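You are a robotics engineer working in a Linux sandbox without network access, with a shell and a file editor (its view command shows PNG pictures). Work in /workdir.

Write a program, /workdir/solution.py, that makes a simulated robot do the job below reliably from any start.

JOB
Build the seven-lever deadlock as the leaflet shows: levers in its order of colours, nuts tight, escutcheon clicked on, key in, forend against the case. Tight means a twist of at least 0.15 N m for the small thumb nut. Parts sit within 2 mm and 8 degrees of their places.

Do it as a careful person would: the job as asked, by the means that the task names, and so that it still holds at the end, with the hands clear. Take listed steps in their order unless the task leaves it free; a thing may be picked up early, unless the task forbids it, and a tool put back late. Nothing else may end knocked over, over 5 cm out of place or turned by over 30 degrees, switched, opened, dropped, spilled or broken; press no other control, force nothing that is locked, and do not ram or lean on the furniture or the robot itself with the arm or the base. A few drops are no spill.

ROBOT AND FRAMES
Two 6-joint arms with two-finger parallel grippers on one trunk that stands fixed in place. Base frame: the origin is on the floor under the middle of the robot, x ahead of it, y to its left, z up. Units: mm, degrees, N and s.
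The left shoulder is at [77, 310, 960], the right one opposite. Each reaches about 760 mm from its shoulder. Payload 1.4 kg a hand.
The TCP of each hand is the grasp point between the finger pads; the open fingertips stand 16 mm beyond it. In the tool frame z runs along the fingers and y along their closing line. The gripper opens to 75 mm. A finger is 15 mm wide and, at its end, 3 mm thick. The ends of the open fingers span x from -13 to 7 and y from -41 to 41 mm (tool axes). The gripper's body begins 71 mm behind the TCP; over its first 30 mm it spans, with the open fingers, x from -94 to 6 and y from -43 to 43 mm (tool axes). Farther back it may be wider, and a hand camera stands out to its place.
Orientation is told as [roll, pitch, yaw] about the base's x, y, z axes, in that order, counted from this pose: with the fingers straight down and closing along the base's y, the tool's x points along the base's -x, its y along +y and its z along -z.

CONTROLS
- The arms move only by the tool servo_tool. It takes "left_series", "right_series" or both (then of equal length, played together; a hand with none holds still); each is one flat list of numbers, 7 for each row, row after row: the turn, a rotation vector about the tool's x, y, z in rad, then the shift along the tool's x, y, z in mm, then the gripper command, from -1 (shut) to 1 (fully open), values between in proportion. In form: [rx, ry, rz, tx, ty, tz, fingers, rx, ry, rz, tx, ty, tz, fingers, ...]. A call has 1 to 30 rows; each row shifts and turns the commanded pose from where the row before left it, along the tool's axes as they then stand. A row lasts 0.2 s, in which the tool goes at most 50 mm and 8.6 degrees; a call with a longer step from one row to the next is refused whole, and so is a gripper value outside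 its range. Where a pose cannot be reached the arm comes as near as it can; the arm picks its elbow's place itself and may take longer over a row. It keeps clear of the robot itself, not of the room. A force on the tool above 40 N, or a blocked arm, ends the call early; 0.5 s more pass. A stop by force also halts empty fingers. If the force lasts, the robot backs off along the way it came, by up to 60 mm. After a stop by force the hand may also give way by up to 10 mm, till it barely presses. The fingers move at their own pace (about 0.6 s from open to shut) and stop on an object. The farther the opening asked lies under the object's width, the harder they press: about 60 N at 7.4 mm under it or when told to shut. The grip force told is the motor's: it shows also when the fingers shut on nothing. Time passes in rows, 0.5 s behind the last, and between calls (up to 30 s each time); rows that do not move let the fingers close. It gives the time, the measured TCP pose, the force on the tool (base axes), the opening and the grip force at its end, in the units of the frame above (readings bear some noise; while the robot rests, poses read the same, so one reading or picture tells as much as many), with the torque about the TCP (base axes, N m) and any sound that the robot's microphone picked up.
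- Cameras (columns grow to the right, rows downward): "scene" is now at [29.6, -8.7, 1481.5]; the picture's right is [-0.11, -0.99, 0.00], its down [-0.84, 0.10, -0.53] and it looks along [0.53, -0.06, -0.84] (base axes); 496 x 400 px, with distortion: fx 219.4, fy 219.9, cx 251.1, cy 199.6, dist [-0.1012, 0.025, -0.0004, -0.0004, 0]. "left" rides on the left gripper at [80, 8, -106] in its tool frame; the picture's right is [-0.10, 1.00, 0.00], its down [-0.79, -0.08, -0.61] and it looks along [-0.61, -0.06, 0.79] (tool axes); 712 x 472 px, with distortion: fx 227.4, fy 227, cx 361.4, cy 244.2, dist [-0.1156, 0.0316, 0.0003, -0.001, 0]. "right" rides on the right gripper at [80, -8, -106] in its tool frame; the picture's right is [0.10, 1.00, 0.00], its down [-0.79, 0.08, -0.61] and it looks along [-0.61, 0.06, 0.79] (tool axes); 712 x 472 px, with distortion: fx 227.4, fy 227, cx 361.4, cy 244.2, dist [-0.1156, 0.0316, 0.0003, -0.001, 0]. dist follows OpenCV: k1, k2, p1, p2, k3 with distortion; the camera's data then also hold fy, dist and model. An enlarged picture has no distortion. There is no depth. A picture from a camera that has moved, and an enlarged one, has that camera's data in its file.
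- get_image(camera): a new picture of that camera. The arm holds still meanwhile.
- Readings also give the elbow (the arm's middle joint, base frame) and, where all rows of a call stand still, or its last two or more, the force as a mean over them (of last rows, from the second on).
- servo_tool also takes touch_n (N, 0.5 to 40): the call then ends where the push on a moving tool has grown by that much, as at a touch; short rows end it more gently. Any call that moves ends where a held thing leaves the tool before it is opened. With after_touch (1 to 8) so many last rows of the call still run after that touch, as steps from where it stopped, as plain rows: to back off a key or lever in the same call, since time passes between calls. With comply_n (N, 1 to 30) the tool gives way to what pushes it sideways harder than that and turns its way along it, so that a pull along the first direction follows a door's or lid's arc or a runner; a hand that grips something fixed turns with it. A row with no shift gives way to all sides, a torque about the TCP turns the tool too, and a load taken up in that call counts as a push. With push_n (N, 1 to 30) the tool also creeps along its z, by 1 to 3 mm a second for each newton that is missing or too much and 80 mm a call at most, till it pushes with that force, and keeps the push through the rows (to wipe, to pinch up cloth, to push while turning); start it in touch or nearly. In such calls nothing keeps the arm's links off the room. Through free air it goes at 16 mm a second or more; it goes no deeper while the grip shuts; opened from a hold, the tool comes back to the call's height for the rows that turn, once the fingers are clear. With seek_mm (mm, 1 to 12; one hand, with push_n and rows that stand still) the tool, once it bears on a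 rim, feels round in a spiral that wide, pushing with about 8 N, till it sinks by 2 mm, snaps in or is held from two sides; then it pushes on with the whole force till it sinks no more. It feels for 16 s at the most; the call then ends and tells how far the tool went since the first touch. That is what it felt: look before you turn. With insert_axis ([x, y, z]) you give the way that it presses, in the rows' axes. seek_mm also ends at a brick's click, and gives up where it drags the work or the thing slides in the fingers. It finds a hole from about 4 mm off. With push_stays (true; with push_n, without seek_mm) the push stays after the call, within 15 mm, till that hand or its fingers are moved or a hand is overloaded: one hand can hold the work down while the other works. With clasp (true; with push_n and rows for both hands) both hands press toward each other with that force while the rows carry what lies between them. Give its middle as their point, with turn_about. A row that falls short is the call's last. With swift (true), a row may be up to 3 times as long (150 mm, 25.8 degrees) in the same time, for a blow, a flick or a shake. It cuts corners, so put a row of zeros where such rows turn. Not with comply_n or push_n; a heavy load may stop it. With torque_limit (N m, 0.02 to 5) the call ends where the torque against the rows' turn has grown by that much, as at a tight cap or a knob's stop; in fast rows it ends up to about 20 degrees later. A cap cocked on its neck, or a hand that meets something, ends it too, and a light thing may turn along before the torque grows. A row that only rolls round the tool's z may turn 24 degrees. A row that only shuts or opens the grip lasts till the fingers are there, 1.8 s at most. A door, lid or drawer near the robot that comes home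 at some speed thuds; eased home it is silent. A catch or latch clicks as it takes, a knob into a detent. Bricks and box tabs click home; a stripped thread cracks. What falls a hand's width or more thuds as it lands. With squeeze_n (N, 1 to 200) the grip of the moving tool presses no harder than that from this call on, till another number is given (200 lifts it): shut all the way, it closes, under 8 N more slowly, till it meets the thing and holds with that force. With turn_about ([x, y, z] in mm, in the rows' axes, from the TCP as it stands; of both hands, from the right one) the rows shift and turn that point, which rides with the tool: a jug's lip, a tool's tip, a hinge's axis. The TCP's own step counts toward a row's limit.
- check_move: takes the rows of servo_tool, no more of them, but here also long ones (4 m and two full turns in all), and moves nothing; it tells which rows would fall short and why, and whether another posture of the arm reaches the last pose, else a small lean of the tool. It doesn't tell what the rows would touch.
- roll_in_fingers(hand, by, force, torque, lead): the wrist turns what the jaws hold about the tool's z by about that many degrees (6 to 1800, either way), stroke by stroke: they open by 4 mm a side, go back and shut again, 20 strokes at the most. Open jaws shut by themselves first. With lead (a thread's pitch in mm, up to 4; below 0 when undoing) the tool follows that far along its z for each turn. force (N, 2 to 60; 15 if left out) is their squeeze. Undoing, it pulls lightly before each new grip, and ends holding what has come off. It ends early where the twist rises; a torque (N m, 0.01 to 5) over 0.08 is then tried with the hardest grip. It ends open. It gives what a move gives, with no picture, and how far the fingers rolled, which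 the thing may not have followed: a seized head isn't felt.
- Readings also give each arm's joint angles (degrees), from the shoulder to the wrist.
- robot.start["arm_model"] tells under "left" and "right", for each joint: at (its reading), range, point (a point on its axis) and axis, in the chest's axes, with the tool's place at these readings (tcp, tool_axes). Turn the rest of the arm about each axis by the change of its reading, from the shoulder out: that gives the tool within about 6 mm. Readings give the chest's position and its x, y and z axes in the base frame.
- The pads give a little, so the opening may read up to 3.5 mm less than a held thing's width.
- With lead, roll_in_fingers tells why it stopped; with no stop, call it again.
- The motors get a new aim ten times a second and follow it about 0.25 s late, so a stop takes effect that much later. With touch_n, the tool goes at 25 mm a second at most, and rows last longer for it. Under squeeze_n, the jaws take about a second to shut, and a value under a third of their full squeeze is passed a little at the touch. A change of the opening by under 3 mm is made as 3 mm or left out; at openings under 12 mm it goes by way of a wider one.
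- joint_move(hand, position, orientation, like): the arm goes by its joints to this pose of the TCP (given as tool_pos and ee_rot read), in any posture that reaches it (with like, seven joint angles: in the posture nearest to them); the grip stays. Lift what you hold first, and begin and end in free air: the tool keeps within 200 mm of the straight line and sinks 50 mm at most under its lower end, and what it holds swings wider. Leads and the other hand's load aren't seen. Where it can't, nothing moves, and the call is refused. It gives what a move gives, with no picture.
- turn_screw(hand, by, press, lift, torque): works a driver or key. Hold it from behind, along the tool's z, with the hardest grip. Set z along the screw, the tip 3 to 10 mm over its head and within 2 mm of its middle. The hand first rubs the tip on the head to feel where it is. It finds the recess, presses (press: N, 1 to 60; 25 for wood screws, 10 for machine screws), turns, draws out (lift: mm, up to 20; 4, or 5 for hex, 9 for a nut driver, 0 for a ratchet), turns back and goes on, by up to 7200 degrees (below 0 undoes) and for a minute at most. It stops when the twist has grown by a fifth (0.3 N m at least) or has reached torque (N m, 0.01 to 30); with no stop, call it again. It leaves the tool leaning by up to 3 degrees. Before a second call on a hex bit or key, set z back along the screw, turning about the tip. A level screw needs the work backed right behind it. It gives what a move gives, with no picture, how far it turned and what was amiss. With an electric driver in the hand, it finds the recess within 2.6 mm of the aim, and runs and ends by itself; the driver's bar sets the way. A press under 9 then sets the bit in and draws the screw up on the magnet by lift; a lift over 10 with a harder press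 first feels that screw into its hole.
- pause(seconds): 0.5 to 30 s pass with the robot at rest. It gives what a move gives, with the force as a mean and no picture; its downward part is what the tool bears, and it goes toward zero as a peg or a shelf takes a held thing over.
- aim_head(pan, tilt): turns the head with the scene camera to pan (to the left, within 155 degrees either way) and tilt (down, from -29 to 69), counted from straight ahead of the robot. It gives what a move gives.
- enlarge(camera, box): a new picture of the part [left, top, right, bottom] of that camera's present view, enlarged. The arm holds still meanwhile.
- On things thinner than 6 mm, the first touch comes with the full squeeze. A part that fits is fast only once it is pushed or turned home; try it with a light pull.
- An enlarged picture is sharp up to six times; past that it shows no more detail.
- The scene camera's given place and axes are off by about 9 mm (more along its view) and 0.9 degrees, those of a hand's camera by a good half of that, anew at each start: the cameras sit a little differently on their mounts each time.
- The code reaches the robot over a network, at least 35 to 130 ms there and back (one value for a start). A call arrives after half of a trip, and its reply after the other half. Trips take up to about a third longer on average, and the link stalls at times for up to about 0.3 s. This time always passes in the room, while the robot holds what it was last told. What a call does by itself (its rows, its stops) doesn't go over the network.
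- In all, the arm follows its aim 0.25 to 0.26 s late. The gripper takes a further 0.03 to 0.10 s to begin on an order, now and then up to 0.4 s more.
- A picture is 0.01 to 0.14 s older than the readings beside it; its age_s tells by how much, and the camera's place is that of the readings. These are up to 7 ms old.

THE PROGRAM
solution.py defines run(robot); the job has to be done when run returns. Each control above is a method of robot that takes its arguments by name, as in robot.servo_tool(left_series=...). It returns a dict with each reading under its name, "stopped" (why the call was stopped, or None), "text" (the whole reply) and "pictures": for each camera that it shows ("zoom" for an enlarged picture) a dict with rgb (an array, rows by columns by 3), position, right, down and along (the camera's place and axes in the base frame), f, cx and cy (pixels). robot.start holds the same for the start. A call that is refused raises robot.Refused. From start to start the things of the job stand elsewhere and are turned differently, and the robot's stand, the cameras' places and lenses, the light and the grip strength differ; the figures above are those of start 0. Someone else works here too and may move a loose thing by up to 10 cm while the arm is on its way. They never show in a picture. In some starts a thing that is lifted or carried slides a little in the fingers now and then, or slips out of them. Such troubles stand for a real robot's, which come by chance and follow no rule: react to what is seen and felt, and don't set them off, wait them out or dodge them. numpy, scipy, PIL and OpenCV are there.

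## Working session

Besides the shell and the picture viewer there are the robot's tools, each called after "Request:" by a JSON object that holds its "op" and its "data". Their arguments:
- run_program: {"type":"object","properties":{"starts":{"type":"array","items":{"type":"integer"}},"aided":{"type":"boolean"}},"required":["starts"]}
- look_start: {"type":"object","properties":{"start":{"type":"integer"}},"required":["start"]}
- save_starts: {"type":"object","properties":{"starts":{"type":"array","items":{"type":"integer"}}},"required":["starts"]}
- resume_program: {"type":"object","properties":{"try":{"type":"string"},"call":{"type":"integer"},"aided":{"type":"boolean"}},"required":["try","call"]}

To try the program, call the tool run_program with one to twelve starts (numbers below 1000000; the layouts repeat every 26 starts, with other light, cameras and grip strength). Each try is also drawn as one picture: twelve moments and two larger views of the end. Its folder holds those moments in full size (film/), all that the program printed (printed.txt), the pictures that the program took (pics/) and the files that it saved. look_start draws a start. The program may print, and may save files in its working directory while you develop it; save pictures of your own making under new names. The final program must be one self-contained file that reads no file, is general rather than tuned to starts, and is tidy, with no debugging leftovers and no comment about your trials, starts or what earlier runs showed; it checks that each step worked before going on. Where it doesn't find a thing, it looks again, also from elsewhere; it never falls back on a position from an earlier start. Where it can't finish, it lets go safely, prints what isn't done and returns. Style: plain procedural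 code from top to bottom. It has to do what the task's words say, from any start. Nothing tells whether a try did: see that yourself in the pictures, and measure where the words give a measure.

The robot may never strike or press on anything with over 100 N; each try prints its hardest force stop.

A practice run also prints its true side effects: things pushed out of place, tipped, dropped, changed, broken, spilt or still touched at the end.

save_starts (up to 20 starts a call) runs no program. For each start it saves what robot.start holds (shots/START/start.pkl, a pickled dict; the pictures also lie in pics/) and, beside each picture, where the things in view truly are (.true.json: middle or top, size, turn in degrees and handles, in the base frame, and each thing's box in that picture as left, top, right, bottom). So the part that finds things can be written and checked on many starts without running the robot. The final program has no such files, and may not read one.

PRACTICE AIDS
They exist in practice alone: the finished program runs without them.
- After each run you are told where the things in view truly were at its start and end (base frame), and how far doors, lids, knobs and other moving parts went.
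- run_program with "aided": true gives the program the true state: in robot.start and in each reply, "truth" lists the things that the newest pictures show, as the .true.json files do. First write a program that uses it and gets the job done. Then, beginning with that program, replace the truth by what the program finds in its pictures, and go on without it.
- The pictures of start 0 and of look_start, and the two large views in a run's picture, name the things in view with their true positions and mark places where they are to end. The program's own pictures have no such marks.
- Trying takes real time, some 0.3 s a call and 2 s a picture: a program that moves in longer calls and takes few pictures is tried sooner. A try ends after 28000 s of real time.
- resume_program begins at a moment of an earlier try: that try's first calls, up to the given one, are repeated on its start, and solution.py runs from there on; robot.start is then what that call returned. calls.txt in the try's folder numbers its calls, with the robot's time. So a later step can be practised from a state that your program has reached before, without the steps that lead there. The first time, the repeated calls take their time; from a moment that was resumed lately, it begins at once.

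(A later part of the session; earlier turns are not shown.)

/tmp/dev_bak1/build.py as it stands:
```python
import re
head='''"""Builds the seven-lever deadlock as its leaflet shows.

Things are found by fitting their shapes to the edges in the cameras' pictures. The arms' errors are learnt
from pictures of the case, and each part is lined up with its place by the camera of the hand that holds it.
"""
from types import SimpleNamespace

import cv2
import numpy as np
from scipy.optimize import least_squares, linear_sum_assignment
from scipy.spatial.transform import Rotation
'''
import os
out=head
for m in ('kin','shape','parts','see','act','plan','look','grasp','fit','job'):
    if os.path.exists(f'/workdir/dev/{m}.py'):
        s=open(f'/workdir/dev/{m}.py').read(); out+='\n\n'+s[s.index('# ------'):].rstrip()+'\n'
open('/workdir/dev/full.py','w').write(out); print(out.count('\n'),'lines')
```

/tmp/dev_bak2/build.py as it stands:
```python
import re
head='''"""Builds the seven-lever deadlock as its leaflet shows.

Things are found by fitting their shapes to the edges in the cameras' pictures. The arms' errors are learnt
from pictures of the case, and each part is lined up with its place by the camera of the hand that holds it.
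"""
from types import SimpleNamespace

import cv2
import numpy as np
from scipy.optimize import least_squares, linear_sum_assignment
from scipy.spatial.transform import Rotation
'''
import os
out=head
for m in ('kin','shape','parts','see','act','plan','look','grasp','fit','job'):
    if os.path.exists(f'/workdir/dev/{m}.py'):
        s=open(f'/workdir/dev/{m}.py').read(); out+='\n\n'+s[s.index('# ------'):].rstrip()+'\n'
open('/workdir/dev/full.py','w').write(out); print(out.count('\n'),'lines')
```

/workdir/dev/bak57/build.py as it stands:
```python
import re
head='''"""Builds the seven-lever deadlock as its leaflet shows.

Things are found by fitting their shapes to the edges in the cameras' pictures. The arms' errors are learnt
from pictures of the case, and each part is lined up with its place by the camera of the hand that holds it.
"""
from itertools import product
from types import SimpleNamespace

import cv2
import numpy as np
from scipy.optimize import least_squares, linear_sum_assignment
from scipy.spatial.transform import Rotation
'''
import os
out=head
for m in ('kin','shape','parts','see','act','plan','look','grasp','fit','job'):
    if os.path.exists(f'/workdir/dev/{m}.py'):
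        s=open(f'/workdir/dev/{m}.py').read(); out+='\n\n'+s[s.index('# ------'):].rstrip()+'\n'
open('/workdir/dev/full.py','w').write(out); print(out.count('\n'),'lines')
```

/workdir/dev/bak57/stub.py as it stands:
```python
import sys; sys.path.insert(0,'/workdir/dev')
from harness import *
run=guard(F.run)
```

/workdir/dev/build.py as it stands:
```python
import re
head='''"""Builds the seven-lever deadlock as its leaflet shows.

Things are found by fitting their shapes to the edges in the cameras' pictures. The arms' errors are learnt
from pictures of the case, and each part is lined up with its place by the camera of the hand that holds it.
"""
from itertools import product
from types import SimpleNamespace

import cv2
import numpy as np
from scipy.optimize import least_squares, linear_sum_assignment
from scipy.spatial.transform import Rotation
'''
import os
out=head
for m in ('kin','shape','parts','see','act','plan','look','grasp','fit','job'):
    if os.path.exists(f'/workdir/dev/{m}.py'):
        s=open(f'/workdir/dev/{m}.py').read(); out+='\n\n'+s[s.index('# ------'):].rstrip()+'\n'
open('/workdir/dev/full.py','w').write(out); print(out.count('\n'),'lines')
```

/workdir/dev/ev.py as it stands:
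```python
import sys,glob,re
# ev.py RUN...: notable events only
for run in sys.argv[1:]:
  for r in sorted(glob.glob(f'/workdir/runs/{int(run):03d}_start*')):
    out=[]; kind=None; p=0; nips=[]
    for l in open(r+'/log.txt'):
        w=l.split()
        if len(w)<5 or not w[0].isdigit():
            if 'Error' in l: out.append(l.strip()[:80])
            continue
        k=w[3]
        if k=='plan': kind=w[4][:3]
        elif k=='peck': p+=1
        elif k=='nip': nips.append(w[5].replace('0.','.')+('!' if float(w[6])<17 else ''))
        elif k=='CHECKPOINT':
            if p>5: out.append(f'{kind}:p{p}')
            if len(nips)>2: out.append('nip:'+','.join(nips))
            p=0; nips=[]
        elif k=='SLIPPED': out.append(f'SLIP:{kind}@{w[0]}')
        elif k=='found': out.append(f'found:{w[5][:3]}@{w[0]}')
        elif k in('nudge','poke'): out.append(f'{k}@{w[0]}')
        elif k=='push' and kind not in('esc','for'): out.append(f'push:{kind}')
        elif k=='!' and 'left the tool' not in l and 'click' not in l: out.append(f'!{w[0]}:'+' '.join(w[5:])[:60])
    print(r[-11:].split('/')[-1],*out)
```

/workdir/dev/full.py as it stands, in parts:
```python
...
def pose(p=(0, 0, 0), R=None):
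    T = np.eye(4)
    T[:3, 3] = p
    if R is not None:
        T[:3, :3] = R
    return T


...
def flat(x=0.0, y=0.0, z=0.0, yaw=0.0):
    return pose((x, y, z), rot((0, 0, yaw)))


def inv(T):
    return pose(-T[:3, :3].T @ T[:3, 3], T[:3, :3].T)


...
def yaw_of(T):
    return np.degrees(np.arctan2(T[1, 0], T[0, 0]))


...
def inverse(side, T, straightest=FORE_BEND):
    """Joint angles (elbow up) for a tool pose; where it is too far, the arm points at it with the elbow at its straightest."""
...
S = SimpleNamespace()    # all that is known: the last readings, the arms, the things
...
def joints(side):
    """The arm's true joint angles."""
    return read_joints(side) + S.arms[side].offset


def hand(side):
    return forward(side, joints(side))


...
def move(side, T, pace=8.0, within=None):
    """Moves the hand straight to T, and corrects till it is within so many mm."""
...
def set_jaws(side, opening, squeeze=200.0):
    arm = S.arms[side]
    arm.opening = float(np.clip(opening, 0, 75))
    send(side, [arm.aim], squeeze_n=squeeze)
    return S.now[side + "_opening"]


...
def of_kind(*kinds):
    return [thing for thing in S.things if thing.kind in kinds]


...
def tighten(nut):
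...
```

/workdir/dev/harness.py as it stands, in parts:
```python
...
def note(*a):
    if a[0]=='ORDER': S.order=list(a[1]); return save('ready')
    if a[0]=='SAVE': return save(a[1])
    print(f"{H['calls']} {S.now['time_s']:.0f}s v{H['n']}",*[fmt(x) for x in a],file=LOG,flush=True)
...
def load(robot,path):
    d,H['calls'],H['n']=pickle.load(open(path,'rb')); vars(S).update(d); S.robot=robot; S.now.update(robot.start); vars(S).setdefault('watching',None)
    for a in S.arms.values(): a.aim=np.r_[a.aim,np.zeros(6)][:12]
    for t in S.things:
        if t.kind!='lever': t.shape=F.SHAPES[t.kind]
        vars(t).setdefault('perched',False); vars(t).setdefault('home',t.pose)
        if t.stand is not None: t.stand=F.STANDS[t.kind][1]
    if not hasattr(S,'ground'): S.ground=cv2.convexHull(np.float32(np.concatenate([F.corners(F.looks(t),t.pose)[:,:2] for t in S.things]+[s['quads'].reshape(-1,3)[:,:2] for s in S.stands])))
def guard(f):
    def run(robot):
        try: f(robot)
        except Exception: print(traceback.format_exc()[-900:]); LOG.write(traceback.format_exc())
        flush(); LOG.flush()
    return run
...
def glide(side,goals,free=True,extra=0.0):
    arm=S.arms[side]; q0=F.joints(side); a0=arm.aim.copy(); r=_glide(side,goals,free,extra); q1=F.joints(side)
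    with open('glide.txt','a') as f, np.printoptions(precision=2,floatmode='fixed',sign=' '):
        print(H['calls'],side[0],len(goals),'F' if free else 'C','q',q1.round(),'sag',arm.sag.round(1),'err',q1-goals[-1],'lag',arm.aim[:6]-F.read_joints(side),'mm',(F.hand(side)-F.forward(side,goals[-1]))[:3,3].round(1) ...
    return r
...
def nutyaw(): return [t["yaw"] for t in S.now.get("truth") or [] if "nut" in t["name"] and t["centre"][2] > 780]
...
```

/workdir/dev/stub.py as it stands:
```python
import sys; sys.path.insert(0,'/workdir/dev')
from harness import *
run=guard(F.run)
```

```bash
cd /workdir/runs/060_start78; grep -vE " lock | nut " log.txt | tail -62 | cut -c1-200
```

```text
564 1287s v126 height 3.47 (116.00 122.00)
569 1302s v127 height 3.30 (116.00 -20.00)
574 1315s v128 height 3.06 (116.00 -162.00)
579 1328s v129 height 2.46 (116.00 57.00)
584 1342s v130 height 2.33 (116.00 -84.00)
589 1355s v131 height 2.00 (116.00 134.00)
594 1369s v132 height 1.76 (116.00 -9.00)
599 1383s v133 height 1.15 (116.00 -150.00)
604 1397s v134 height 0.96 (116.00 68.00)
610 1415s v135 height 0.71 (116.00 -74.00)
615 1429s v136 height 0.36 (116.00 146.00)
620 1442s v137 height 0.29 (116.00 115.00)
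625 1456s v138 height 0.13 (116.00 95.00)
630 1469s v139 height 0.13 (116.00 92.00)
638 1496s v140 free [-0.1 -0.1  0. ] [3.1 1.2 0.8]
639 1497s v140 shut [0.2 3.2 0.8] [0.3 0.2 0.3] (116.00 89.00)
640 1498s v140 nip 1.06 [ 0.  -1.8  3.1] [-1.9 -0.2 -0.4] 19.50 (116.00 81.00)
641 1499s v140 nip 1.94 [-0.4 -2.   3.2] [0.5 0.3 1.9] 19.50 (116.00 74.00)
642 1500s v140 nip 1.54 [-1.2 -3.1  1.4] [-1.4 -0.5  0.2] 19.50 (116.00 65.00)
643 1501s v140 nip 1.23 [-1.  -2.7  1.5] [0.7 1.4 0.9] 19.50 (116.00 56.00)
644 1503s v140 nip 1.60 [-1.8 -1.6  1.4] [1.6 1.2 1.3] 19.50 (116.00 47.00)
647 1507s v140 back (116.00 47.00)
650 1516s v141 free [ 0.3 -0.3  0.4] [-3.2 -1.8 -0.9]
651 1518s v141 shut [0.2 1.4 0.7] [-0.2 -0.7  0.4] (116.00 47.00)
652 1519s v141 nip 1.99 [ 0.1 -0.6  2.8] [3.9 0.1 0.6] 19.70 (116.00 47.00)
653 1520s v141 nip 1.16 [-0.6  0.1  2.7] [-2.4 -1.1  0.8] 19.50 (116.00 46.00)
654 1521s v141 nip 2.14 [0.2 1.5 4. ] [4.6 0.4 2.2] 19.30 (116.00 46.00)
655 1522s v141 nip 1.88 [0.2 0.5 4.1] [ 0.  -1.9  2.2] 19.30 (116.00 46.00)
656 1524s v141 nip 2.52 [-0.4 -0.8  4.4] [3.  1.1 0.4] 19.30 (116.00 46.00)
659 1528s v141 back (116.00 46.00)
663 1542s v142 free [ 0.  -0.3 -0.5] [1.1 0.2 0.2]
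664 1543s v142 shut [0.1 1.2 0.8] [0.4 0.1 0.6] (116.00 46.00)
665 1544s v142 nip 2.01 [-0.9  2.4  4.8] [ 7.6  1.1 -0.4] 19.70 (116.00 45.00)
666 1545s v142 nip 1.42 [0.3 0.1 3.1] [-4.7 -3.3 -0.2] 19.50 (116.00 45.00)
667 1546s v142 nip 2.22 [-0.3  0.3  3.8] [6.8 2.  0.1] 19.30 (116.00 45.00)
668 1547s v142 nip 2.35 [0.6 0.4 2.8] [4.3 0.7 1.2] 19.30 (116.00 44.00)
669 1549s v142 nip 1.86 [-0.2 -1.6  2.6] [ 0.3  0.4 -0.6] 19.30 (116.00 43.00)
672 1553s v142 back (116.00 42.00)
676 1566s v143 free [-0.1 -0.1  0. ] [2.1 0.8 1.2]
677 1567s v143 shut [ 0.8 -3.2  0.1] [-2.  -0.1  0.5] (116.00 42.00)
678 1568s v143 nip 1.11 [-0.8  1.   3.1] [6.3 2.4 0.4] 19.30 (116.00 35.00)
679 1570s v143 nip 1.68 [0.5 1.3 2.6] [ 4.6  1.7 -0.1] 19.50 (116.00 27.00)
680 1571s v143 nip 1.76 [ 0.3 -0.4  3.8] [ 0.7 -0.4 -0.2] 19.50 (116.00 19.00)
681 1572s v143 nip 1.67 [0.8 3.6 4.5] [8.3 2.7 0.5] 19.50 (116.00 10.00)
682 1573s v143 nip 2.33 [-1.  -2.3  3.1] [ 0.   0.  -0.2] 19.50 (116.00 2.00)
685 1578s v143 back (116.00 2.00)
688 1587s v144 free [ 0.2 -0.2  0.4] [ 0.5  0.7 -0.4]
689 1588s v144 shut [-0.3  1.9  0.9] [-0.6 -1.1  0. ] (116.00 2.00)
690 1590s v144 nip 1.90 [ 0.1 -2.8  2.3] [-5.9 -2.3 -1. ] 19.70 (116.00 2.00)
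691 1591s v144 nip 1.26 [ 0.3 -0.4  2.9] [-4.5 -2.7 -2.2] 19.50 (116.00 2.00)
692 1592s v144 nip 2.26 [0.  0.2 4. ] [ 2.8  1.  -0.3] 19.30 (116.00 2.00)
693 1594s v144 nip 2.14 [0.2 0.8 4.1] [ 7.5  2.7 -1.7] 19.30 (116.00 2.00)
694 1595s v144 nip 2.72 [ 1.6 -0.6  5.2] [-4.  -3.1 -1. ] 19.50 (116.00 2.00)
697 1600s v144 back (116.00 2.00)
701 1613s v145 free [0.3 0.  0.1] [-1.4 -0.4 -0.5]
702 1614s v145 shut [ 0.2 -2.   0.4] [-2.1 -0.3 -0.1] (116.00 2.00)
703 1615s v145 nip 1.90 [-0.2  0.5  3.9] [2.8 0.5 2.4] 19.70 (116.00 1.00)
704 1616s v145 nip 0.95 [0.1 2.8 2.4] [ 8.   2.  -0.5] 19.50 (116.00 1.00)
705 1617s v145 nip 2.56 [0.5 1.1 4. ] [3.4 1.  1.2] 19.30 (116.00 1.00)
706 1618s v145 nip 2.10 [-0.3  0.6  2.9] [2.3 0.7 0.6] 19.30 (116.00 1.00)
707 1620s v145 nip 2.53 [-0.1 -0.3  3.5] [2.2 0.4 0.9] 19.30 (116.00 1.00)
710 1624s v145 back (116.00 1.00)
```

```bash
cd /workdir/dev; d=$(ls -d /workdir/runs/059*start78*|head -1)
cat > /workdir/solution.py <<EOF
import sys; sys.path.insert(0,'/workdir/dev')
from harness import *
_nip=F.nip_up
def nip_up(side,nut,stroke):
    _nip(side,nut,stroke)
    centre, span = F.pose(nut.seat[:3, 3]), 30
    def turn(at,sq,span):
        F.move(side, at, 3, within=1.0)
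        F.set_jaws(side, 0, sq)
        start = F.hand(side)
        arc = [F.inverse(side, centre @ F.flat(yaw=-a) @ F.inv(centre) @ start) for a in np.linspace(0, span, 12)]
        F.glide(side, arc, free=False)
        note('test',sq,span, span+F.yaw_of(F.hand(side) @ F.inv(start)), S.now[side+'_moment'][2], S.now[side + "_opening"], S.now[side+'_gripper_force'], nutyaw())
        F.glide(side, [F.joints(side)] * 2, free=False)
        F.set_jaws(side, 36)
        F.glide(side, arc[::-3])
    for sq in (12,20,28,36,45,200): turn(stroke[5],sq,-20)
    for k in range(22): turn(stroke[0],200,45)
    return True
F.nip_up=nip_up
def go(robot):
    load(robot,'$d/cp_533.pkl')
    F.tighten(F.of_kind('nut')[1])
run=guard(go)
EOF
```

```text
(no output)
```

Request:
{"op": "resume_program", "data": {"try": "059_start78", "call": 533, "aided": true}}

```text
start 78: the program ran to its end; ended at 1956 s after 312 calls; force stops 0; side effects: none; picture: runs/061_start78/film.png
truly, at the start (base frame, mm): deadlock slide middle [428.0, -296.0, 751.0], turned 108.0 degrees; key guide middle [450.0, -3.0, 751.0], turned -79.0 degrees; deadlock lever middle [428.0, 257.0, 759.0], turned -160.0 degrees; deadlock lever middle [596.0, 258.0, 759.0], turned 164.0 degrees; deadlock lever middle [391.0, 367.0, 759.0], turned -161.0 degrees; deadlock lever middle [571.0, 145.0, 759.0], turned 169.0 degrees; deadlock lever middle [446.0, 202.0, 759.0], turned -165.0 degrees; deadlock lever middle [409.0, 312.0, 759.0], turned -161.0 degrees; deadlock lever middle [583.0, 202.0, 759.0], turned 169.0 degrees; deadlock cover middle [416.0, -130.0, 760.0], turned -98.0 degrees; deadlock key middle [674.0, -136.0, 781.0], turned -68.0 degrees; deadlock forend middle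 [721.0, -309.0, 763.0], turned -73.0 degrees; small thumb nut middle [556.0, -249.0, 745.0], turned 98.0 degrees; small thumb nut middle [597.0, -337.0, 745.0], turned 122.0 degrees; keyhole escutcheon middle [504.0, -191.0, 746.0], turned 160.0 degrees; long lever rest middle [418.0, 284.0, 749.0], turned -72.0 degrees
truly, at the end (base frame, mm): deadlock slide middle [545.0, -19.0, 776.0], turned -90.0 degrees; key guide middle [520.0, -1.0, 776.0], turned -90.0 degrees; deadlock lever middle [545.0, 4.0, 770.0], turned -90.0 degrees; deadlock lever middle [545.0, 4.0, 783.0], turned -90.0 degrees; deadlock lever middle [546.0, 4.0, 775.0], turned -88.0 degrees; deadlock lever middle [545.0, 4.0, 778.0], turned -90.0 degrees; deadlock lever middle [545.0, 4.0, 780.0], turned -90.0 degrees; deadlock lever middle [545.0, 4.0, 773.0], turned -90.0 degrees; deadlock lever middle [545.0, 4.0, 786.0], turned -90.0 degrees; deadlock cover middle [535.0, -5.0, 790.0], turned -90.0 degrees; deadlock key middle [674.0, -136.0, 781.0], turned -68.0 degrees; deadlock forend middle [721.0, -309.0, 763.0], turned -73.0 degrees; small thumb nut middle [518.0, 34.0, 798.0], turned 116.0 degrees; small thumb nut middle [519.0, -41.0, 798.0], turned 37.0 degrees; keyhole escutcheon middle [504.0, -191.0, 746.0], turned 160.0 degrees; cover rest middle [416.0, -130.0, 749.0], turned -98.0 degrees
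```

```bash
cd /workdir/runs/061_start78; grep -vE " lock | nut " log.txt | tail -42 | cut -c1-200
```

```text
571 1303s v128 height 2.96 (116.00 -162.00)
576 1316s v129 height 2.54 (116.00 57.00)
581 1329s v130 height 2.15 (116.00 -84.00)
586 1343s v131 height 1.85 (116.00 134.00)
592 1361s v132 height 1.68 (116.00 -9.00)
597 1374s v133 height 1.34 (116.00 -149.00)
602 1388s v134 height 1.06 (116.00 69.00)
607 1401s v135 height 0.59 (116.00 -74.00)
612 1414s v136 height 0.28 (116.00 146.00)
617 1428s v137 height 0.13 (116.00 89.00)
622 1441s v138 height 0.14 (116.00 89.00)
627 1454s v139 height 0.08 (116.00 88.00)
637 1485s v140 nip 1.97 0.28 19.30 (116.00 83.00)
646 1508s v141 nip 2.17 0.32 19.30 (116.00 82.00)
653 1527s v141 test 12 -20 -0.63 -0.13 20.20 14.90 (116.00 82.00)
659 1539s v141 test 20 -20 -0.78 -0.18 20.20 17.40 (116.00 83.00)
664 1547s v141 test 28 -20 -1.16 -0.08 19.90 25.00 (116.00 83.00)
670 1559s v141 test 36 -20 -1.67 -0.32 19.70 33.80 (116.00 84.00)
678 1578s v141 test 45 -20 -1.57 -0.22 19.70 42.00 (116.00 85.00)
686 1598s v141 test 200 -20 -2.39 -0.29 19.30 60.00 (116.00 89.00)
694 1618s v141 test 200 45 1.70 0.19 19.70 59.90 (116.00 54.00)
703 1640s v141 test 200 45 2.87 0.40 19.70 60.50 (116.00 53.00)
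711 1660s v141 test 200 45 2.43 0.57 19.50 60.10 (116.00 53.00)
719 1680s v141 test 200 45 2.77 0.54 19.50 60.00 (116.00 52.00)
727 1699s v141 test 200 45 3.19 0.43 19.50 60.10 (116.00 51.00)
732 1707s v141 test 200 45 2.33 0.37 19.70 59.70 (116.00 50.00)
740 1728s v141 test 200 45 3.03 0.43 19.50 60.40 (116.00 49.00)
748 1748s v141 test 200 45 2.98 0.48 19.50 60.40 (116.00 48.00)
756 1767s v141 test 200 45 2.96 0.43 19.50 60.10 (116.00 47.00)
764 1787s v141 test 200 45 2.57 0.40 19.50 60.60 (116.00 46.00)
772 1807s v141 test 200 45 2.61 0.48 19.50 60.60 (116.00 45.00)
778 1817s v141 test 200 45 2.37 0.38 19.30 60.20 (116.00 45.00)
783 1825s v141 test 200 45 3.17 0.54 19.50 60.20 (116.00 44.00)
788 1833s v141 test 200 45 1.93 0.32 19.70 59.70 (116.00 43.00)
794 1845s v141 test 200 45 2.10 0.32 19.30 59.60 (116.00 42.00)
800 1858s v141 test 200 45 2.26 0.40 19.30 60.30 (116.00 41.00)
805 1866s v141 test 200 45 3.27 0.40 19.50 59.50 (116.00 41.00)
813 1886s v141 test 200 45 2.10 0.40 19.30 60.10 (116.00 40.00)
821 1906s v141 test 200 45 2.26 0.24 19.30 60.50 (116.00 39.00)
829 1926s v141 test 200 45 2.28 0.30 19.30 60.30 (116.00 39.00)
836 1942s v141 test 200 45 2.09 0.35 19.30 59.80 (116.00 38.00)
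841 1950s v141 test 200 45 2.74 0.53 19.30 60.10 (116.00 37.00)
```

```bash
cd /workdir/dev; python3 build.py; cp stub.py ../solution.py
```

```text
2431 lines
```

Request:
{"op": "run_program", "data": {"starts": [86,87,88,89,90,91,92,93,94,95,96,97], "aided": true}}

```text
start 86: the program ran to its end; ended at 1597 s after 649 calls; force stops 0; side effects: none; picture: runs/062_start86/film.png
truly, at the start (base frame, mm): deadlock slide middle [337.0, -119.0, 751.0], turned -170.0 degrees; key guide middle [579.0, -257.0, 751.0], turned -39.0 degrees; deadlock lever middle [304.0, 192.0, 759.0], turned 169.0 degrees; deadlock lever middle [452.0, 331.0, 759.0], turned -175.0 degrees; deadlock lever middle [330.0, 305.0, 759.0], turned 168.0 degrees; deadlock lever middle [469.0, 216.0, 759.0], turned -170.0 degrees; deadlock lever middle [291.0, 136.0, 759.0], turned 164.0 degrees; deadlock lever middle [317.0, 249.0, 759.0], turned 168.0 degrees; deadlock lever middle [461.0, 273.0, 759.0], turned -170.0 degrees; deadlock cover middle [463.0, -60.0, 760.0], turned -80.0 degrees; deadlock key middle [588.0, -83.0, 781.0], turned -71.0 degrees; deadlock forend middle [671.0, -296.0, 763.0], turned -112.0 degrees; small thumb nut middle [501.0, -304.0, 745.0], turned 143.0 degrees; small thumb nut middle [531.0, -398.0, 745.0], turned 9.0 degrees; keyhole escutcheon middle [391.0, -290.0, 746.0], turned -118.0 degrees; cover rest middle [463.0, -60.0, 749.0], turned -80.0 degrees
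truly, at the end (base frame, mm): deadlock slide middle [495.0, 31.0, 776.0], turned -90.0 degrees; key guide middle [470.0, 49.0, 776.0], turned -90.0 degrees; deadlock lever middle [495.0, 54.0, 770.0], turned -90.0 degrees; deadlock lever middle [494.0, 54.0, 783.0], turned -92.0 degrees; deadlock lever middle [495.0, 54.0, 775.0], turned -90.0 degrees; deadlock lever middle [494.0, 54.0, 778.0], turned -92.0 degrees; deadlock lever middle [494.0, 54.0, 780.0], turned -92.0 degrees; deadlock lever middle [495.0, 54.0, 773.0], turned -90.0 degrees; deadlock lever middle [495.0, 54.0, 786.0], turned -89.0 degrees; deadlock cover middle [485.0, 45.0, 790.0], turned -90.0 degrees; deadlock key middle [473.0, 49.0, 800.0], turned -90.0 degrees; deadlock forend middle [485.0, -7.0, 774.0], turned -90.0 degrees; small thumb nut middle [468.0, 84.0, 798.0], turned -174.0 degrees; small thumb nut middle [469.0, 9.0, 798.0], turned 50.0 degrees; keyhole escutcheon middle [470.0, 49.0, 794.0], turned -89.0 degrees; latch plate middle [385.0, -611.0, 760.0], turned 3.0 degrees
The deadlock is built.

start 87: the program ran to its end; ended at 1730 s after 700 calls; force stops 0; side effects: none; picture: runs/062_start87/film.png
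truly, at the start (base frame, mm): deadlock slide middle [319.0, -170.0, 751.0], turned -66.0 degrees; key guide middle [523.0, -289.0, 751.0], turned -171.0 degrees; deadlock lever middle [366.0, 157.0, 759.0], turned -153.0 degrees; deadlock lever middle [519.0, 290.0, 759.0], turned 174.0 degrees; deadlock lever middle [318.0, 263.0, 759.0], turned -154.0 degrees; deadlock lever middle [514.0, 174.0, 759.0], turned 179.0 degrees; deadlock lever middle [390.0, 104.0, 759.0], turned -158.0 degrees; deadlock lever middle [342.0, 210.0, 759.0], turned -154.0 degrees; deadlock lever middle [517.0, 232.0, 759.0], turned 179.0 degrees; deadlock cover middle [437.0, -159.0, 760.0], turned -103.0 degrees; deadlock key middle [567.0, -145.0, 781.0], turned -116.0 degrees; deadlock forend middle [528.0, -374.0, 763.0], turned -70.0 degrees; small thumb nut middle [300.0, -310.0, 745.0], turned -30.0 degrees; small thumb nut middle [413.0, -416.0, 745.0], turned 143.0 degrees; keyhole escutcheon middle [601.0, -262.0, 746.0], turned 58.0 degrees; cover rest middle [437.0, -159.0, 749.0], turned -103.0 degrees
truly, at the end (base frame, mm): deadlock slide middle [495.0, -18.0, 776.0], turned -90.0 degrees; key guide middle [470.0, -1.0, 776.0], turned -90.0 degrees; deadlock lever middle [495.0, 4.0, 770.0], turned -90.0 degrees; deadlock lever middle [495.0, 4.0, 783.0], turned -90.0 degrees; deadlock lever middle [496.0, 4.0, 775.0], turned -88.0 degrees; deadlock lever middle [495.0, 4.0, 786.0], turned -90.0 degrees; deadlock lever middle [495.0, 4.0, 780.0], turned -89.0 degrees; deadlock lever middle [496.0, 4.0, 773.0], turned -88.0 degrees; deadlock lever middle [496.0, 4.0, 778.0], turned -88.0 degrees; deadlock cover middle [485.0, -5.0, 790.0], turned -91.0 degrees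; deadlock key middle [473.0, -1.0, 800.0], turned -90.0 degrees; deadlock forend middle [485.0, -57.0, 774.0], turned -91.0 degrees; small thumb nut middle [468.0, 34.0, 798.0], turned 109.0 degrees; small thumb nut middle [469.0, -41.0, 798.0], turned 46.0 degrees; keyhole escutcheon middle [470.0, -1.0, 794.0], turned -89.0 degrees; latch plate middle [385.0, -661.0, 760.0], turned 3.0 degrees
The deadlock is built.

start 88: the program ran to its end; ended at 1591 s after 695 calls; force stops 0; side effects: none; picture: runs/062_start88/film.png
truly, at the start (base frame, mm): deadlock slide middle [630.0, -89.0, 751.0], turned -11.0 degrees; key guide middle [343.0, -339.0, 751.0], turned -175.0 degrees; deadlock lever middle [372.0, 134.0, 759.0], turned 170.0 degrees; deadlock lever middle [569.0, 229.0, 759.0], turned -152.0 degrees; deadlock lever middle [396.0, 247.0, 759.0], turned 169.0 degrees; deadlock lever middle [629.0, 130.0, 759.0], turned -147.0 degrees; deadlock lever middle [361.0, 77.0, 759.0], turned 165.0 degrees; deadlock lever middle [384.0, 190.0, 759.0], turned 169.0 degrees; deadlock lever middle [599.0, 179.0, 759.0], turned -147.0 degrees; deadlock cover middle [413.0, -200.0, 760.0], turned -89.0 degrees; deadlock key middle [638.0, -208.0, 781.0], turned -95.0 degrees; deadlock forend middle [637.0, -283.0, 763.0], turned -90.0 degrees; small thumb nut middle [542.0, -186.0, 745.0], turned -176.0 degrees; small thumb nut middle [439.0, -474.0, 745.0], turned 37.0 degrees; keyhole escutcheon middle [528.0, -267.0, 746.0], turned -78.0 degrees; latch plate middle [435.0, -661.0, 760.0], turned 3.0 degrees
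truly, at the end (base frame, mm): deadlock slide middle [545.0, -19.0, 776.0], turned -90.0 degrees; key guide middle [520.0, -1.0, 776.0], turned -90.0 degrees; deadlock lever middle [546.0, 4.0, 770.0], turned -89.0 degrees; deadlock lever middle [545.0, 4.0, 783.0], turned -91.0 degrees; deadlock lever middle [546.0, 4.0, 775.0], turned -89.0 degrees; deadlock lever middle [546.0, 4.0, 778.0], turned -89.0 degrees; deadlock lever middle [545.0, 4.0, 780.0], turned -90.0 degrees; deadlock lever middle [544.0, 4.0, 773.0], turned -91.0 degrees; deadlock lever middle [545.0, 4.0, 786.0], turned -91.0 degrees; deadlock cover middle [535.0, -5.0, 790.0], turned -90.0 degrees; deadlock key middle [522.0, -1.0, 800.0], turned -90.0 degrees; deadlock forend middle [534.0, -57.0, 774.0], turned -90.0 degrees; small thumb nut middle [519.0, -41.0, 798.0], turned 159.0 degrees; small thumb nut middle [518.0, 34.0, 798.0], turned 167.0 degrees; keyhole escutcheon middle [520.0, -1.0, 794.0], turned -90.0 degrees; latch plate middle [435.0, -661.0, 760.0], turned 3.0 degrees
The deadlock is built.

start 89: the program ran to its end; ended at 1872 s after 736 calls; force stops 0; side effects: none; picture: runs/062_start89/film.png
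truly, at the start (base frame, mm): deadlock slide middle [267.0, -150.0, 751.0], turned -170.0 degrees; key guide middle [239.0, -441.0, 751.0], turned -116.0 degrees; deadlock lever middle [196.0, 157.0, 759.0], turned 176.0 degrees; deadlock lever middle [400.0, 192.0, 759.0], turned -157.0 degrees; deadlock lever middle [208.0, 272.0, 759.0], turned 175.0 degrees; deadlock lever middle [451.0, 87.0, 759.0], turned -152.0 degrees; deadlock lever middle [190.0, 99.0, 759.0], turned 171.0 degrees; deadlock lever middle [202.0, 214.0, 759.0], turned 175.0 degrees; deadlock lever middle [426.0, 139.0, 759.0], turned -152.0 degrees; deadlock cover middle [362.0, -249.0, 760.0], turned -102.0 degrees; deadlock key middle [470.0, -228.0, 781.0], turned -80.0 degrees; deadlock forend middle [459.0, -403.0, 763.0], turned -104.0 degrees; small thumb nut middle [286.0, -374.0, 745.0], turned 47.0 degrees; small thumb nut middle [235.0, -362.0, 745.0], turned -161.0 degrees; keyhole escutcheon middle [484.0, -296.0, 746.0], turned 171.0 degrees; cover rest middle [362.0, -249.0, 749.0], turned -102.0 degrees
truly, at the end (base frame, mm): deadlock slide middle [395.0, -69.0, 776.0], turned -90.0 degrees; key guide middle [370.0, -51.0, 776.0], turned -90.0 degrees; deadlock lever middle [395.0, -46.0, 770.0], turned -90.0 degrees; deadlock lever middle [395.0, -46.0, 783.0], turned -90.0 degrees; deadlock lever middle [395.0, -46.0, 775.0], turned -90.0 degrees; deadlock lever middle [395.0, -46.0, 786.0], turned -90.0 degrees; deadlock lever middle [395.0, -46.0, 780.0], turned -90.0 degrees; deadlock lever middle [396.0, -46.0, 773.0], turned -89.0 degrees; deadlock lever middle [395.0, -46.0, 778.0], turned -90.0 degrees; deadlock cover middle [385.0, -55.0, 790.0], turned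 -90.0 degrees; deadlock key middle [374.0, -51.0, 800.0], turned -90.0 degrees; deadlock forend middle [385.0, -107.0, 774.0], turned -90.0 degrees; small thumb nut middle [368.0, -16.0, 798.0], turned -8.0 degrees; small thumb nut middle [369.0, -91.0, 798.0], turned 88.0 degrees; keyhole escutcheon middle [370.0, -51.0, 794.0], turned -89.0 degrees; long lever rest middle [205.0, 190.0, 749.0], turned -93.0 degrees
The deadlock is built.

start 90: the program ran to its end; ended at 1586 s after 647 calls; force stops 0; side effects: none; picture: runs/062_start90/film.png
truly, at the start (base frame, mm): deadlock slide middle [339.0, 10.0, 751.0], turned -9.0 degrees; key guide middle [411.0, -116.0, 751.0], turned 145.0 degrees; deadlock lever middle [338.0, 283.0, 759.0], turned 165.0 degrees; deadlock lever middle [461.0, 329.0, 759.0], turned -172.0 degrees; deadlock lever middle [372.0, 394.0, 759.0], turned 164.0 degrees; deadlock lever middle [484.0, 215.0, 759.0], turned -167.0 degrees; deadlock lever middle [321.0, 227.0, 759.0], turned 160.0 degrees; deadlock lever middle [355.0, 338.0, 759.0], turned 164.0 degrees; deadlock lever middle [473.0, 272.0, 759.0], turned -167.0 degrees; deadlock cover middle [482.0, -126.0, 760.0], turned -94.0 degrees; deadlock key middle [566.0, -155.0, 781.0], turned -83.0 degrees; deadlock forend middle [684.0, -161.0, 763.0], turned -102.0 degrees; small thumb nut middle [358.0, -213.0, 745.0], turned -24.0 degrees; small thumb nut middle [530.0, -231.0, 745.0], turned 37.0 degrees; keyhole escutcheon middle [583.0, -243.0, 746.0], turned 175.0 degrees; latch plate middle [385.0, -611.0, 760.0], turned 3.0 degrees
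truly, at the end (base frame, mm): deadlock slide middle [495.0, 31.0, 776.0], turned -90.0 degrees; key guide middle [470.0, 49.0, 776.0], turned -90.0 degrees; deadlock lever middle [495.0, 54.0, 770.0], turned -89.0 degrees; deadlock lever middle [495.0, 54.0, 783.0], turned -90.0 degrees; deadlock lever middle [495.0, 54.0, 775.0], turned -89.0 degrees; deadlock lever middle [495.0, 54.0, 778.0], turned -89.0 degrees; deadlock lever middle [495.0, 54.0, 780.0], turned -89.0 degrees; deadlock lever middle [496.0, 54.0, 773.0], turned -88.0 degrees; deadlock lever middle [495.0, 54.0, 786.0], turned -90.0 degrees; deadlock cover middle [485.0, 45.0, 790.0], turned -90.0 degrees; deadlock key middle [474.0, 49.0, 800.0], turned -90.0 degrees; deadlock forend middle [485.0, -7.0, 775.0], turned -90.0 degrees; small thumb nut middle [469.0, 9.0, 798.0], turned -115.0 degrees; small thumb nut middle [468.0, 84.0, 798.0], turned 79.0 degrees; keyhole escutcheon middle [470.0, 49.0, 794.0], turned -90.0 degrees; long lever rest middle [347.0, 311.0, 749.0], turned -107.0 degrees
The deadlock is built.

start 91: the program ran to its end; ended at 1642 s after 650 calls; force stops 0; side effects: none; picture: runs/062_start91/film.png
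truly, at the start (base frame, mm): deadlock slide middle [325.0, -180.0, 751.0], turned 2.0 degrees; key guide middle [501.0, -45.0, 751.0], turned 162.0 degrees; deadlock lever middle [349.0, 211.0, 759.0], turned 179.0 degrees; deadlock lever middle [464.0, 364.0, 759.0], turned 176.0 degrees; deadlock lever middle [356.0, 327.0, 759.0], turned 178.0 degrees; deadlock lever middle [461.0, 248.0, 759.0], turned -179.0 degrees; deadlock lever middle [345.0, 153.0, 759.0], turned 174.0 degrees; deadlock lever middle [352.0, 269.0, 759.0], turned 178.0 degrees; deadlock lever middle [462.0, 306.0, 759.0], turned -179.0 degrees; deadlock cover middle [345.0, -63.0, 760.0], turned -92.0 degrees; deadlock forend middle [698.0, -250.0, 763.0], turned -126.0 degrees; small thumb nut middle [421.0, -257.0, 745.0], turned 45.0 degrees; small thumb nut middle [534.0, -431.0, 745.0], turned 79.0 degrees; keyhole escutcheon middle [568.0, -233.0, 746.0], turned 176.0 degrees; long lever rest middle [350.0, 240.0, 749.0], turned -93.0 degrees; latch plate middle [385.0, -611.0, 760.0], turned 3.0 degrees
truly, at the end (base frame, mm): deadlock slide middle [495.0, 31.0, 776.0], turned -90.0 degrees; key guide middle [470.0, 49.0, 776.0], turned -90.0 degrees; deadlock lever middle [495.0, 54.0, 770.0], turned -90.0 degrees; deadlock lever middle [495.0, 54.0, 783.0], turned -91.0 degrees; deadlock lever middle [495.0, 54.0, 775.0], turned -89.0 degrees; deadlock lever middle [495.0, 54.0, 786.0], turned -90.0 degrees; deadlock lever middle [495.0, 54.0, 780.0], turned -89.0 degrees; deadlock lever middle [495.0, 54.0, 773.0], turned -89.0 degrees; deadlock lever middle [495.0, 54.0, 778.0], turned -89.0 degrees; deadlock cover middle [485.0, 45.0, 790.0], turned -90.0 degrees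; deadlock key middle [474.0, 49.0, 800.0], turned -90.0 degrees; deadlock forend middle [485.0, -7.0, 774.0], turned -90.0 degrees; small thumb nut middle [468.0, 84.0, 798.0], turned 95.0 degrees; small thumb nut middle [469.0, 9.0, 798.0], turned -88.0 degrees; keyhole escutcheon middle [470.0, 49.0, 794.0], turned -90.0 degrees; latch plate middle [385.0, -611.0, 760.0], turned 3.0 degrees
The deadlock is built.

start 92: the program ran to its end; ended at 1554 s after 637 calls; force stops 0; side effects: none; picture: runs/062_start92/film.png
truly, at the start (base frame, mm): deadlock slide middle [416.0, -117.0, 751.0], turned -82.0 degrees; key guide middle [338.0, -15.0, 751.0], turned -57.0 degrees; deadlock lever middle [407.0, 122.0, 759.0], turned -174.0 degrees; deadlock lever middle [504.0, 236.0, 759.0], turned 178.0 degrees; deadlock lever middle [399.0, 238.0, 759.0], turned -175.0 degrees; deadlock lever middle [505.0, 120.0, 759.0], turned -177.0 degrees; deadlock lever middle [411.0, 65.0, 759.0], turned -179.0 degrees; deadlock lever middle [403.0, 180.0, 759.0], turned -175.0 degrees; deadlock lever middle [504.0, 178.0, 759.0], turned -177.0 degrees; deadlock cover middle [475.0, -240.0, 760.0], turned -90.0 degrees; deadlock key middle [554.0, -247.0, 781.0], turned -94.0 degrees; deadlock forend middle [574.0, -421.0, 763.0], turned -88.0 degrees; small thumb nut middle [346.0, -300.0, 745.0], turned -103.0 degrees; small thumb nut middle [493.0, -456.0, 745.0], turned -90.0 degrees; keyhole escutcheon middle [634.0, -287.0, 746.0], turned 159.0 degrees; cover rest middle [475.0, -240.0, 749.0], turned -90.0 degrees
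truly, at the end (base frame, mm): deadlock slide middle [495.0, -69.0, 776.0], turned -90.0 degrees; key guide middle [470.0, -51.0, 776.0], turned -90.0 degrees; deadlock lever middle [496.0, -46.0, 770.0], turned -88.0 degrees; deadlock lever middle [495.0, -46.0, 783.0], turned -90.0 degrees; deadlock lever middle [495.0, -46.0, 775.0], turned -89.0 degrees; deadlock lever middle [495.0, -46.0, 778.0], turned -89.0 degrees; deadlock lever middle [495.0, -46.0, 780.0], turned -89.0 degrees; deadlock lever middle [495.0, -46.0, 773.0], turned -89.0 degrees; deadlock lever middle [495.0, -46.0, 786.0], turned -90.0 degrees; deadlock cover middle [485.0, -55.0, 790.0], turned -90.0 degrees; deadlock key middle [474.0, -51.0, 800.0], turned -90.0 degrees; deadlock forend middle [485.0, -107.0, 774.0], turned -90.0 degrees; small thumb nut middle [468.0, -16.0, 798.0], turned -110.0 degrees; small thumb nut middle [469.0, -91.0, 798.0], turned -24.0 degrees; keyhole escutcheon middle [470.0, -51.0, 794.0], turned -91.0 degrees; latch plate middle [385.0, -711.0, 760.0], turned 3.0 degrees
The deadlock is built.

start 93: the program ran to its end; ended at 1569 s after 634 calls; force stops 0; side effects: none; picture: runs/062_start93/film.png
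truly, at the start (base frame, mm): deadlock slide middle [495.0, 160.0, 751.0], turned 1.0 degrees; key guide middle [328.0, -59.0, 751.0], turned 154.0 degrees; deadlock lever middle [353.0, 240.0, 759.0], turned -164.0 degrees; deadlock lever middle [500.0, 346.0, 759.0], turned 166.0 degrees; deadlock lever middle [324.0, 353.0, 759.0], turned -165.0 degrees; deadlock lever middle [478.0, 232.0, 759.0], turned 171.0 degrees; deadlock lever middle [367.0, 184.0, 759.0], turned -169.0 degrees; deadlock lever middle [339.0, 297.0, 759.0], turned -165.0 degrees; deadlock lever middle [489.0, 289.0, 759.0], turned 171.0 degrees; deadlock cover middle [412.0, -126.0, 760.0], turned -88.0 degrees; deadlock key middle [572.0, -113.0, 781.0], turned -58.0 degrees; deadlock forend middle [704.0, -266.0, 763.0], turned -52.0 degrees; small thumb nut middle [283.0, -138.0, 745.0], turned -82.0 degrees; small thumb nut middle [468.0, -317.0, 745.0], turned 39.0 degrees; keyhole escutcheon middle [490.0, -141.0, 746.0], turned 120.0 degrees; long lever rest middle [346.0, 269.0, 749.0], turned -76.0 degrees
truly, at the end (base frame, mm): deadlock slide middle [495.0, 31.0, 776.0], turned -90.0 degrees; key guide middle [470.0, 49.0, 776.0], turned -90.0 degrees; deadlock lever middle [495.0, 54.0, 770.0], turned -91.0 degrees; deadlock lever middle [494.0, 54.0, 783.0], turned -91.0 degrees; deadlock lever middle [495.0, 54.0, 775.0], turned -90.0 degrees; deadlock lever middle [495.0, 54.0, 786.0], turned -91.0 degrees; deadlock lever middle [495.0, 54.0, 780.0], turned -90.0 degrees; deadlock lever middle [495.0, 54.0, 773.0], turned -89.0 degrees; deadlock lever middle [495.0, 54.0, 778.0], turned -90.0 degrees; deadlock cover middle [485.0, 45.0, 790.0], turned -90.0 degrees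; deadlock key middle [473.0, 48.0, 800.0], turned -90.0 degrees; deadlock forend middle [484.0, -7.0, 775.0], turned -90.0 degrees; small thumb nut middle [469.0, 9.0, 798.0], turned -70.0 degrees; small thumb nut middle [468.0, 84.0, 798.0], turned 86.0 degrees; keyhole escutcheon middle [470.0, 49.0, 794.0], turned -91.0 degrees; long lever rest middle [346.0, 269.0, 749.0], turned -76.0 degrees
The deadlock is built.

start 94: the program ran to its end; ended at 1753 s after 706 calls; force stops 0; side effects: none; picture: runs/062_start94/film.png
truly, at the start (base frame, mm): deadlock slide middle [360.0, -338.0, 751.0], turned -154.0 degrees; key guide middle [778.0, -267.0, 751.0], turned 141.0 degrees; deadlock lever middle [353.0, 122.0, 759.0], turned 175.0 degrees; deadlock lever middle [595.0, 286.0, 759.0], turned 144.0 degrees; deadlock lever middle [366.0, 237.0, 759.0], turned 174.0 degrees; deadlock lever middle [532.0, 189.0, 759.0], turned 149.0 degrees; deadlock lever middle [346.0, 64.0, 759.0], turned 170.0 degrees; deadlock lever middle [360.0, 179.0, 759.0], turned 174.0 degrees; deadlock lever middle [563.0, 238.0, 759.0], turned 149.0 degrees; deadlock cover middle [438.0, -215.0, 760.0], turned -94.0 degrees; deadlock key middle [631.0, -170.0, 781.0], turned -68.0 degrees; deadlock forend middle [537.0, -357.0, 763.0], turned -81.0 degrees; small thumb nut middle [322.0, -192.0, 745.0], turned -92.0 degrees; small thumb nut middle [539.0, -448.0, 745.0], turned 116.0 degrees; keyhole escutcheon middle [517.0, -242.0, 746.0], turned -74.0 degrees; cover rest middle [438.0, -215.0, 749.0], turned -94.0 degrees
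truly, at the end (base frame, mm): deadlock slide middle [495.0, -19.0, 776.0], turned -90.0 degrees; key guide middle [470.0, -1.0, 776.0], turned -90.0 degrees; deadlock lever middle [495.0, 4.0, 770.0], turned -90.0 degrees; deadlock lever middle [495.0, 4.0, 783.0], turned -91.0 degrees; deadlock lever middle [495.0, 4.0, 775.0], turned -89.0 degrees; deadlock lever middle [495.0, 4.0, 786.0], turned -90.0 degrees; deadlock lever middle [496.0, 4.0, 780.0], turned -88.0 degrees; deadlock lever middle [495.0, 4.0, 773.0], turned -90.0 degrees; deadlock lever middle [495.0, 4.0, 778.0], turned -89.0 degrees; deadlock cover middle [485.0, -5.0, 790.0], turned -90.0 degrees; deadlock key middle [473.0, -1.0, 800.0], turned -90.0 degrees; deadlock forend middle [484.0, -57.0, 775.0], turned -90.0 degrees; small thumb nut middle [469.0, -41.0, 798.0], turned 179.0 degrees; small thumb nut middle [468.0, 34.0, 798.0], turned -176.0 degrees; keyhole escutcheon middle [470.0, -1.0, 794.0], turned -90.0 degrees; latch plate middle [385.0, -661.0, 760.0], turned 3.0 degrees
The deadlock is built.

start 95: the program ran to its end; ended at 1548 s after 622 calls; force stops 0; side effects: none; picture: runs/062_start95/film.png
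truly, at the start (base frame, mm): deadlock slide middle [279.0, -132.0, 751.0], turned -105.0 degrees; key guide middle [599.0, -339.0, 751.0], turned -63.0 degrees; deadlock lever middle [403.0, 146.0, 759.0], turned 174.0 degrees; deadlock lever middle [520.0, 232.0, 759.0], turned 169.0 degrees; deadlock lever middle [419.0, 261.0, 759.0], turned 173.0 degrees; deadlock lever middle [505.0, 117.0, 759.0], turned 175.0 degrees; deadlock lever middle [395.0, 89.0, 759.0], turned 169.0 degrees; deadlock lever middle [411.0, 204.0, 759.0], turned 173.0 degrees; deadlock lever middle [513.0, 174.0, 759.0], turned 175.0 degrees; deadlock cover middle [457.0, -216.0, 760.0], turned -80.0 degrees; deadlock key middle [575.0, -166.0, 781.0], turned -74.0 degrees; deadlock forend middle [615.0, -417.0, 763.0], turned -53.0 degrees; small thumb nut middle [444.0, -386.0, 745.0], turned -165.0 degrees; small thumb nut middle [514.0, -425.0, 745.0], turned 90.0 degrees; keyhole escutcheon middle [559.0, -251.0, 746.0], turned -86.0 degrees; long lever rest middle [407.0, 175.0, 749.0], turned -98.0 degrees
truly, at the end (base frame, mm): deadlock slide middle [495.0, -69.0, 776.0], turned -90.0 degrees; key guide middle [470.0, -51.0, 776.0], turned -90.0 degrees; deadlock lever middle [496.0, -46.0, 770.0], turned -88.0 degrees; deadlock lever middle [495.0, -46.0, 783.0], turned -90.0 degrees; deadlock lever middle [496.0, -46.0, 775.0], turned -88.0 degrees; deadlock lever middle [496.0, -46.0, 778.0], turned -88.0 degrees; deadlock lever middle [495.0, -46.0, 780.0], turned -90.0 degrees; deadlock lever middle [496.0, -46.0, 773.0], turned -88.0 degrees; deadlock lever middle [496.0, -46.0, 786.0], turned -88.0 degrees; deadlock cover middle [485.0, -55.0, 790.0], turned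 -90.0 degrees; deadlock key middle [474.0, -52.0, 800.0], turned -91.0 degrees; deadlock forend middle [484.0, -107.0, 775.0], turned -90.0 degrees; small thumb nut middle [468.0, -16.0, 798.0], turned 119.0 degrees; small thumb nut middle [469.0, -91.0, 798.0], turned -21.0 degrees; keyhole escutcheon middle [470.0, -51.0, 794.0], turned -91.0 degrees; latch plate middle [385.0, -711.0, 760.0], turned 3.0 degrees
The deadlock is built.

start 96: the program ran to its end; ended at 1881 s after 757 calls; force stops 0; side effects: none; picture: runs/062_start96/film.png
truly, at the start (base frame, mm): deadlock slide middle [387.0, -156.0, 751.0], turned 19.0 degrees; key guide middle [491.0, -382.0, 751.0], turned -80.0 degrees; deadlock lever middle [430.0, 162.0, 759.0], turned -177.0 degrees; deadlock lever middle [550.0, 142.0, 759.0], turned -171.0 degrees; deadlock lever middle [427.0, 278.0, 759.0], turned -178.0 degrees; deadlock lever middle [575.0, 28.0, 759.0], turned -166.0 degrees; deadlock lever middle [431.0, 104.0, 759.0], turned 178.0 degrees; deadlock lever middle [428.0, 220.0, 759.0], turned -178.0 degrees; deadlock lever middle [562.0, 85.0, 759.0], turned -166.0 degrees; deadlock cover middle [540.0, -279.0, 760.0], turned -84.0 degrees; deadlock key middle [646.0, -206.0, 781.0], turned -61.0 degrees; deadlock forend middle [668.0, -434.0, 763.0], turned -102.0 degrees; small thumb nut middle [431.0, -382.0, 745.0], turned -173.0 degrees; small thumb nut middle [531.0, -423.0, 745.0], turned -159.0 degrees; keyhole escutcheon middle [690.0, -354.0, 746.0], turned -101.0 degrees; long lever rest middle [429.0, 191.0, 749.0], turned -89.0 degrees
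truly, at the end (base frame, mm): deadlock slide middle [545.0, -119.0, 776.0], turned -90.0 degrees; key guide middle [520.0, -101.0, 776.0], turned -90.0 degrees; deadlock lever middle [544.0, -96.0, 770.0], turned -92.0 degrees; deadlock lever middle [546.0, -96.0, 783.0], turned -89.0 degrees; deadlock lever middle [546.0, -96.0, 775.0], turned -88.0 degrees; deadlock lever middle [545.0, -96.0, 778.0], turned -91.0 degrees; deadlock lever middle [544.0, -96.0, 780.0], turned -92.0 degrees; deadlock lever middle [546.0, -96.0, 773.0], turned -88.0 degrees; deadlock lever middle [545.0, -96.0, 786.0], turned -90.0 degrees; deadlock cover middle [535.0, -105.0, 790.0], turned -90.0 degrees; deadlock key middle [523.0, -101.0, 800.0], turned -90.0 degrees; deadlock forend middle [534.0, -157.0, 774.0], turned -90.0 degrees; small thumb nut middle [518.0, -66.0, 798.0], turned 170.0 degrees; small thumb nut middle [519.0, -141.0, 798.0], turned 100.0 degrees; keyhole escutcheon middle [520.0, -101.0, 794.0], turned -90.0 degrees; long lever rest middle [430.0, 190.0, 749.0], turned -89.0 degrees
The deadlock is built.

start 97: the program ran to its end; ended at 1977 s after 867 calls; force stops 0; side effects: none; picture: runs/062_start97/film.png
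truly, at the start (base frame, mm): deadlock slide middle [651.0, -92.0, 751.0], turned -178.0 degrees; key guide middle [405.0, -66.0, 751.0], turned -180.0 degrees; deadlock lever middle [417.0, 167.0, 759.0], turned -157.0 degrees; deadlock lever middle [560.0, 249.0, 759.0], turned -161.0 degrees; deadlock lever middle [375.0, 275.0, 759.0], turned -158.0 degrees; deadlock lever middle [604.0, 141.0, 759.0], turned -156.0 degrees; deadlock lever middle [438.0, 113.0, 759.0], turned -162.0 degrees; deadlock lever middle [396.0, 221.0, 759.0], turned -158.0 degrees; deadlock lever middle [582.0, 195.0, 759.0], turned -156.0 degrees; deadlock cover middle [507.0, -119.0, 760.0], turned -88.0 degrees; deadlock key middle [660.0, -185.0, 781.0], turned -68.0 degrees; deadlock forend middle [723.0, -335.0, 763.0], turned -64.0 degrees; small thumb nut middle [423.0, -221.0, 745.0], turned -51.0 degrees; small thumb nut middle [472.0, -237.0, 745.0], turned -44.0 degrees; keyhole escutcheon middle [584.0, -239.0, 746.0], turned 116.0 degrees; latch plate middle [435.0, -661.0, 760.0], turned 3.0 degrees
truly, at the end (base frame, mm): deadlock slide middle [545.0, -19.0, 776.0], turned -90.0 degrees; key guide middle [520.0, -1.0, 776.0], turned -90.0 degrees; deadlock lever middle [545.0, 4.0, 770.0], turned -90.0 degrees; deadlock lever middle [546.0, 4.0, 783.0], turned -88.0 degrees; deadlock lever middle [546.0, 4.0, 775.0], turned -89.0 degrees; deadlock lever middle [545.0, 4.0, 786.0], turned -90.0 degrees; deadlock lever middle [545.0, 4.0, 780.0], turned -90.0 degrees; deadlock lever middle [546.0, 4.0, 773.0], turned -88.0 degrees; deadlock lever middle [545.0, 4.0, 778.0], turned -90.0 degrees; deadlock cover middle [535.0, -5.0, 790.0], turned -91.0 degrees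; deadlock key middle [524.0, -1.0, 800.0], turned -91.0 degrees; deadlock forend middle [536.0, -57.0, 774.0], turned -90.0 degrees; small thumb nut middle [518.0, 34.0, 798.0], turned -36.0 degrees; small thumb nut middle [519.0, -41.0, 798.0], turned -38.0 degrees; keyhole escutcheon middle [520.0, 0.0, 794.0], turned -91.0 degrees; latch plate middle [435.0, -661.0, 760.0], turned 3.0 degrees
The deadlock is built.
```

```bash
cd /workdir/dev; python3 ev.py 62
```

```text
062_start86 !583:None heard: snap
062_start87 found:esc@563 !634:None heard: snap esc:p8
062_start88 !623:None heard: snap
062_start89 !671:None heard: snap esc:p6
062_start90 !581:None heard: snap
062_start91 !581:None heard: snap esc:p6
062_start92 !565:None heard: snap
062_start93 !566:None heard: snap
062_start94 nudge@53 found:gui@66 !639:None heard: snap
062_start95 !555:None heard: snap
062_start96 found:sli@81 lev:p9 !686:None heard: snap
062_start97 found:sli@110 lev:p38 !784:None heard: snap esc:p9
```

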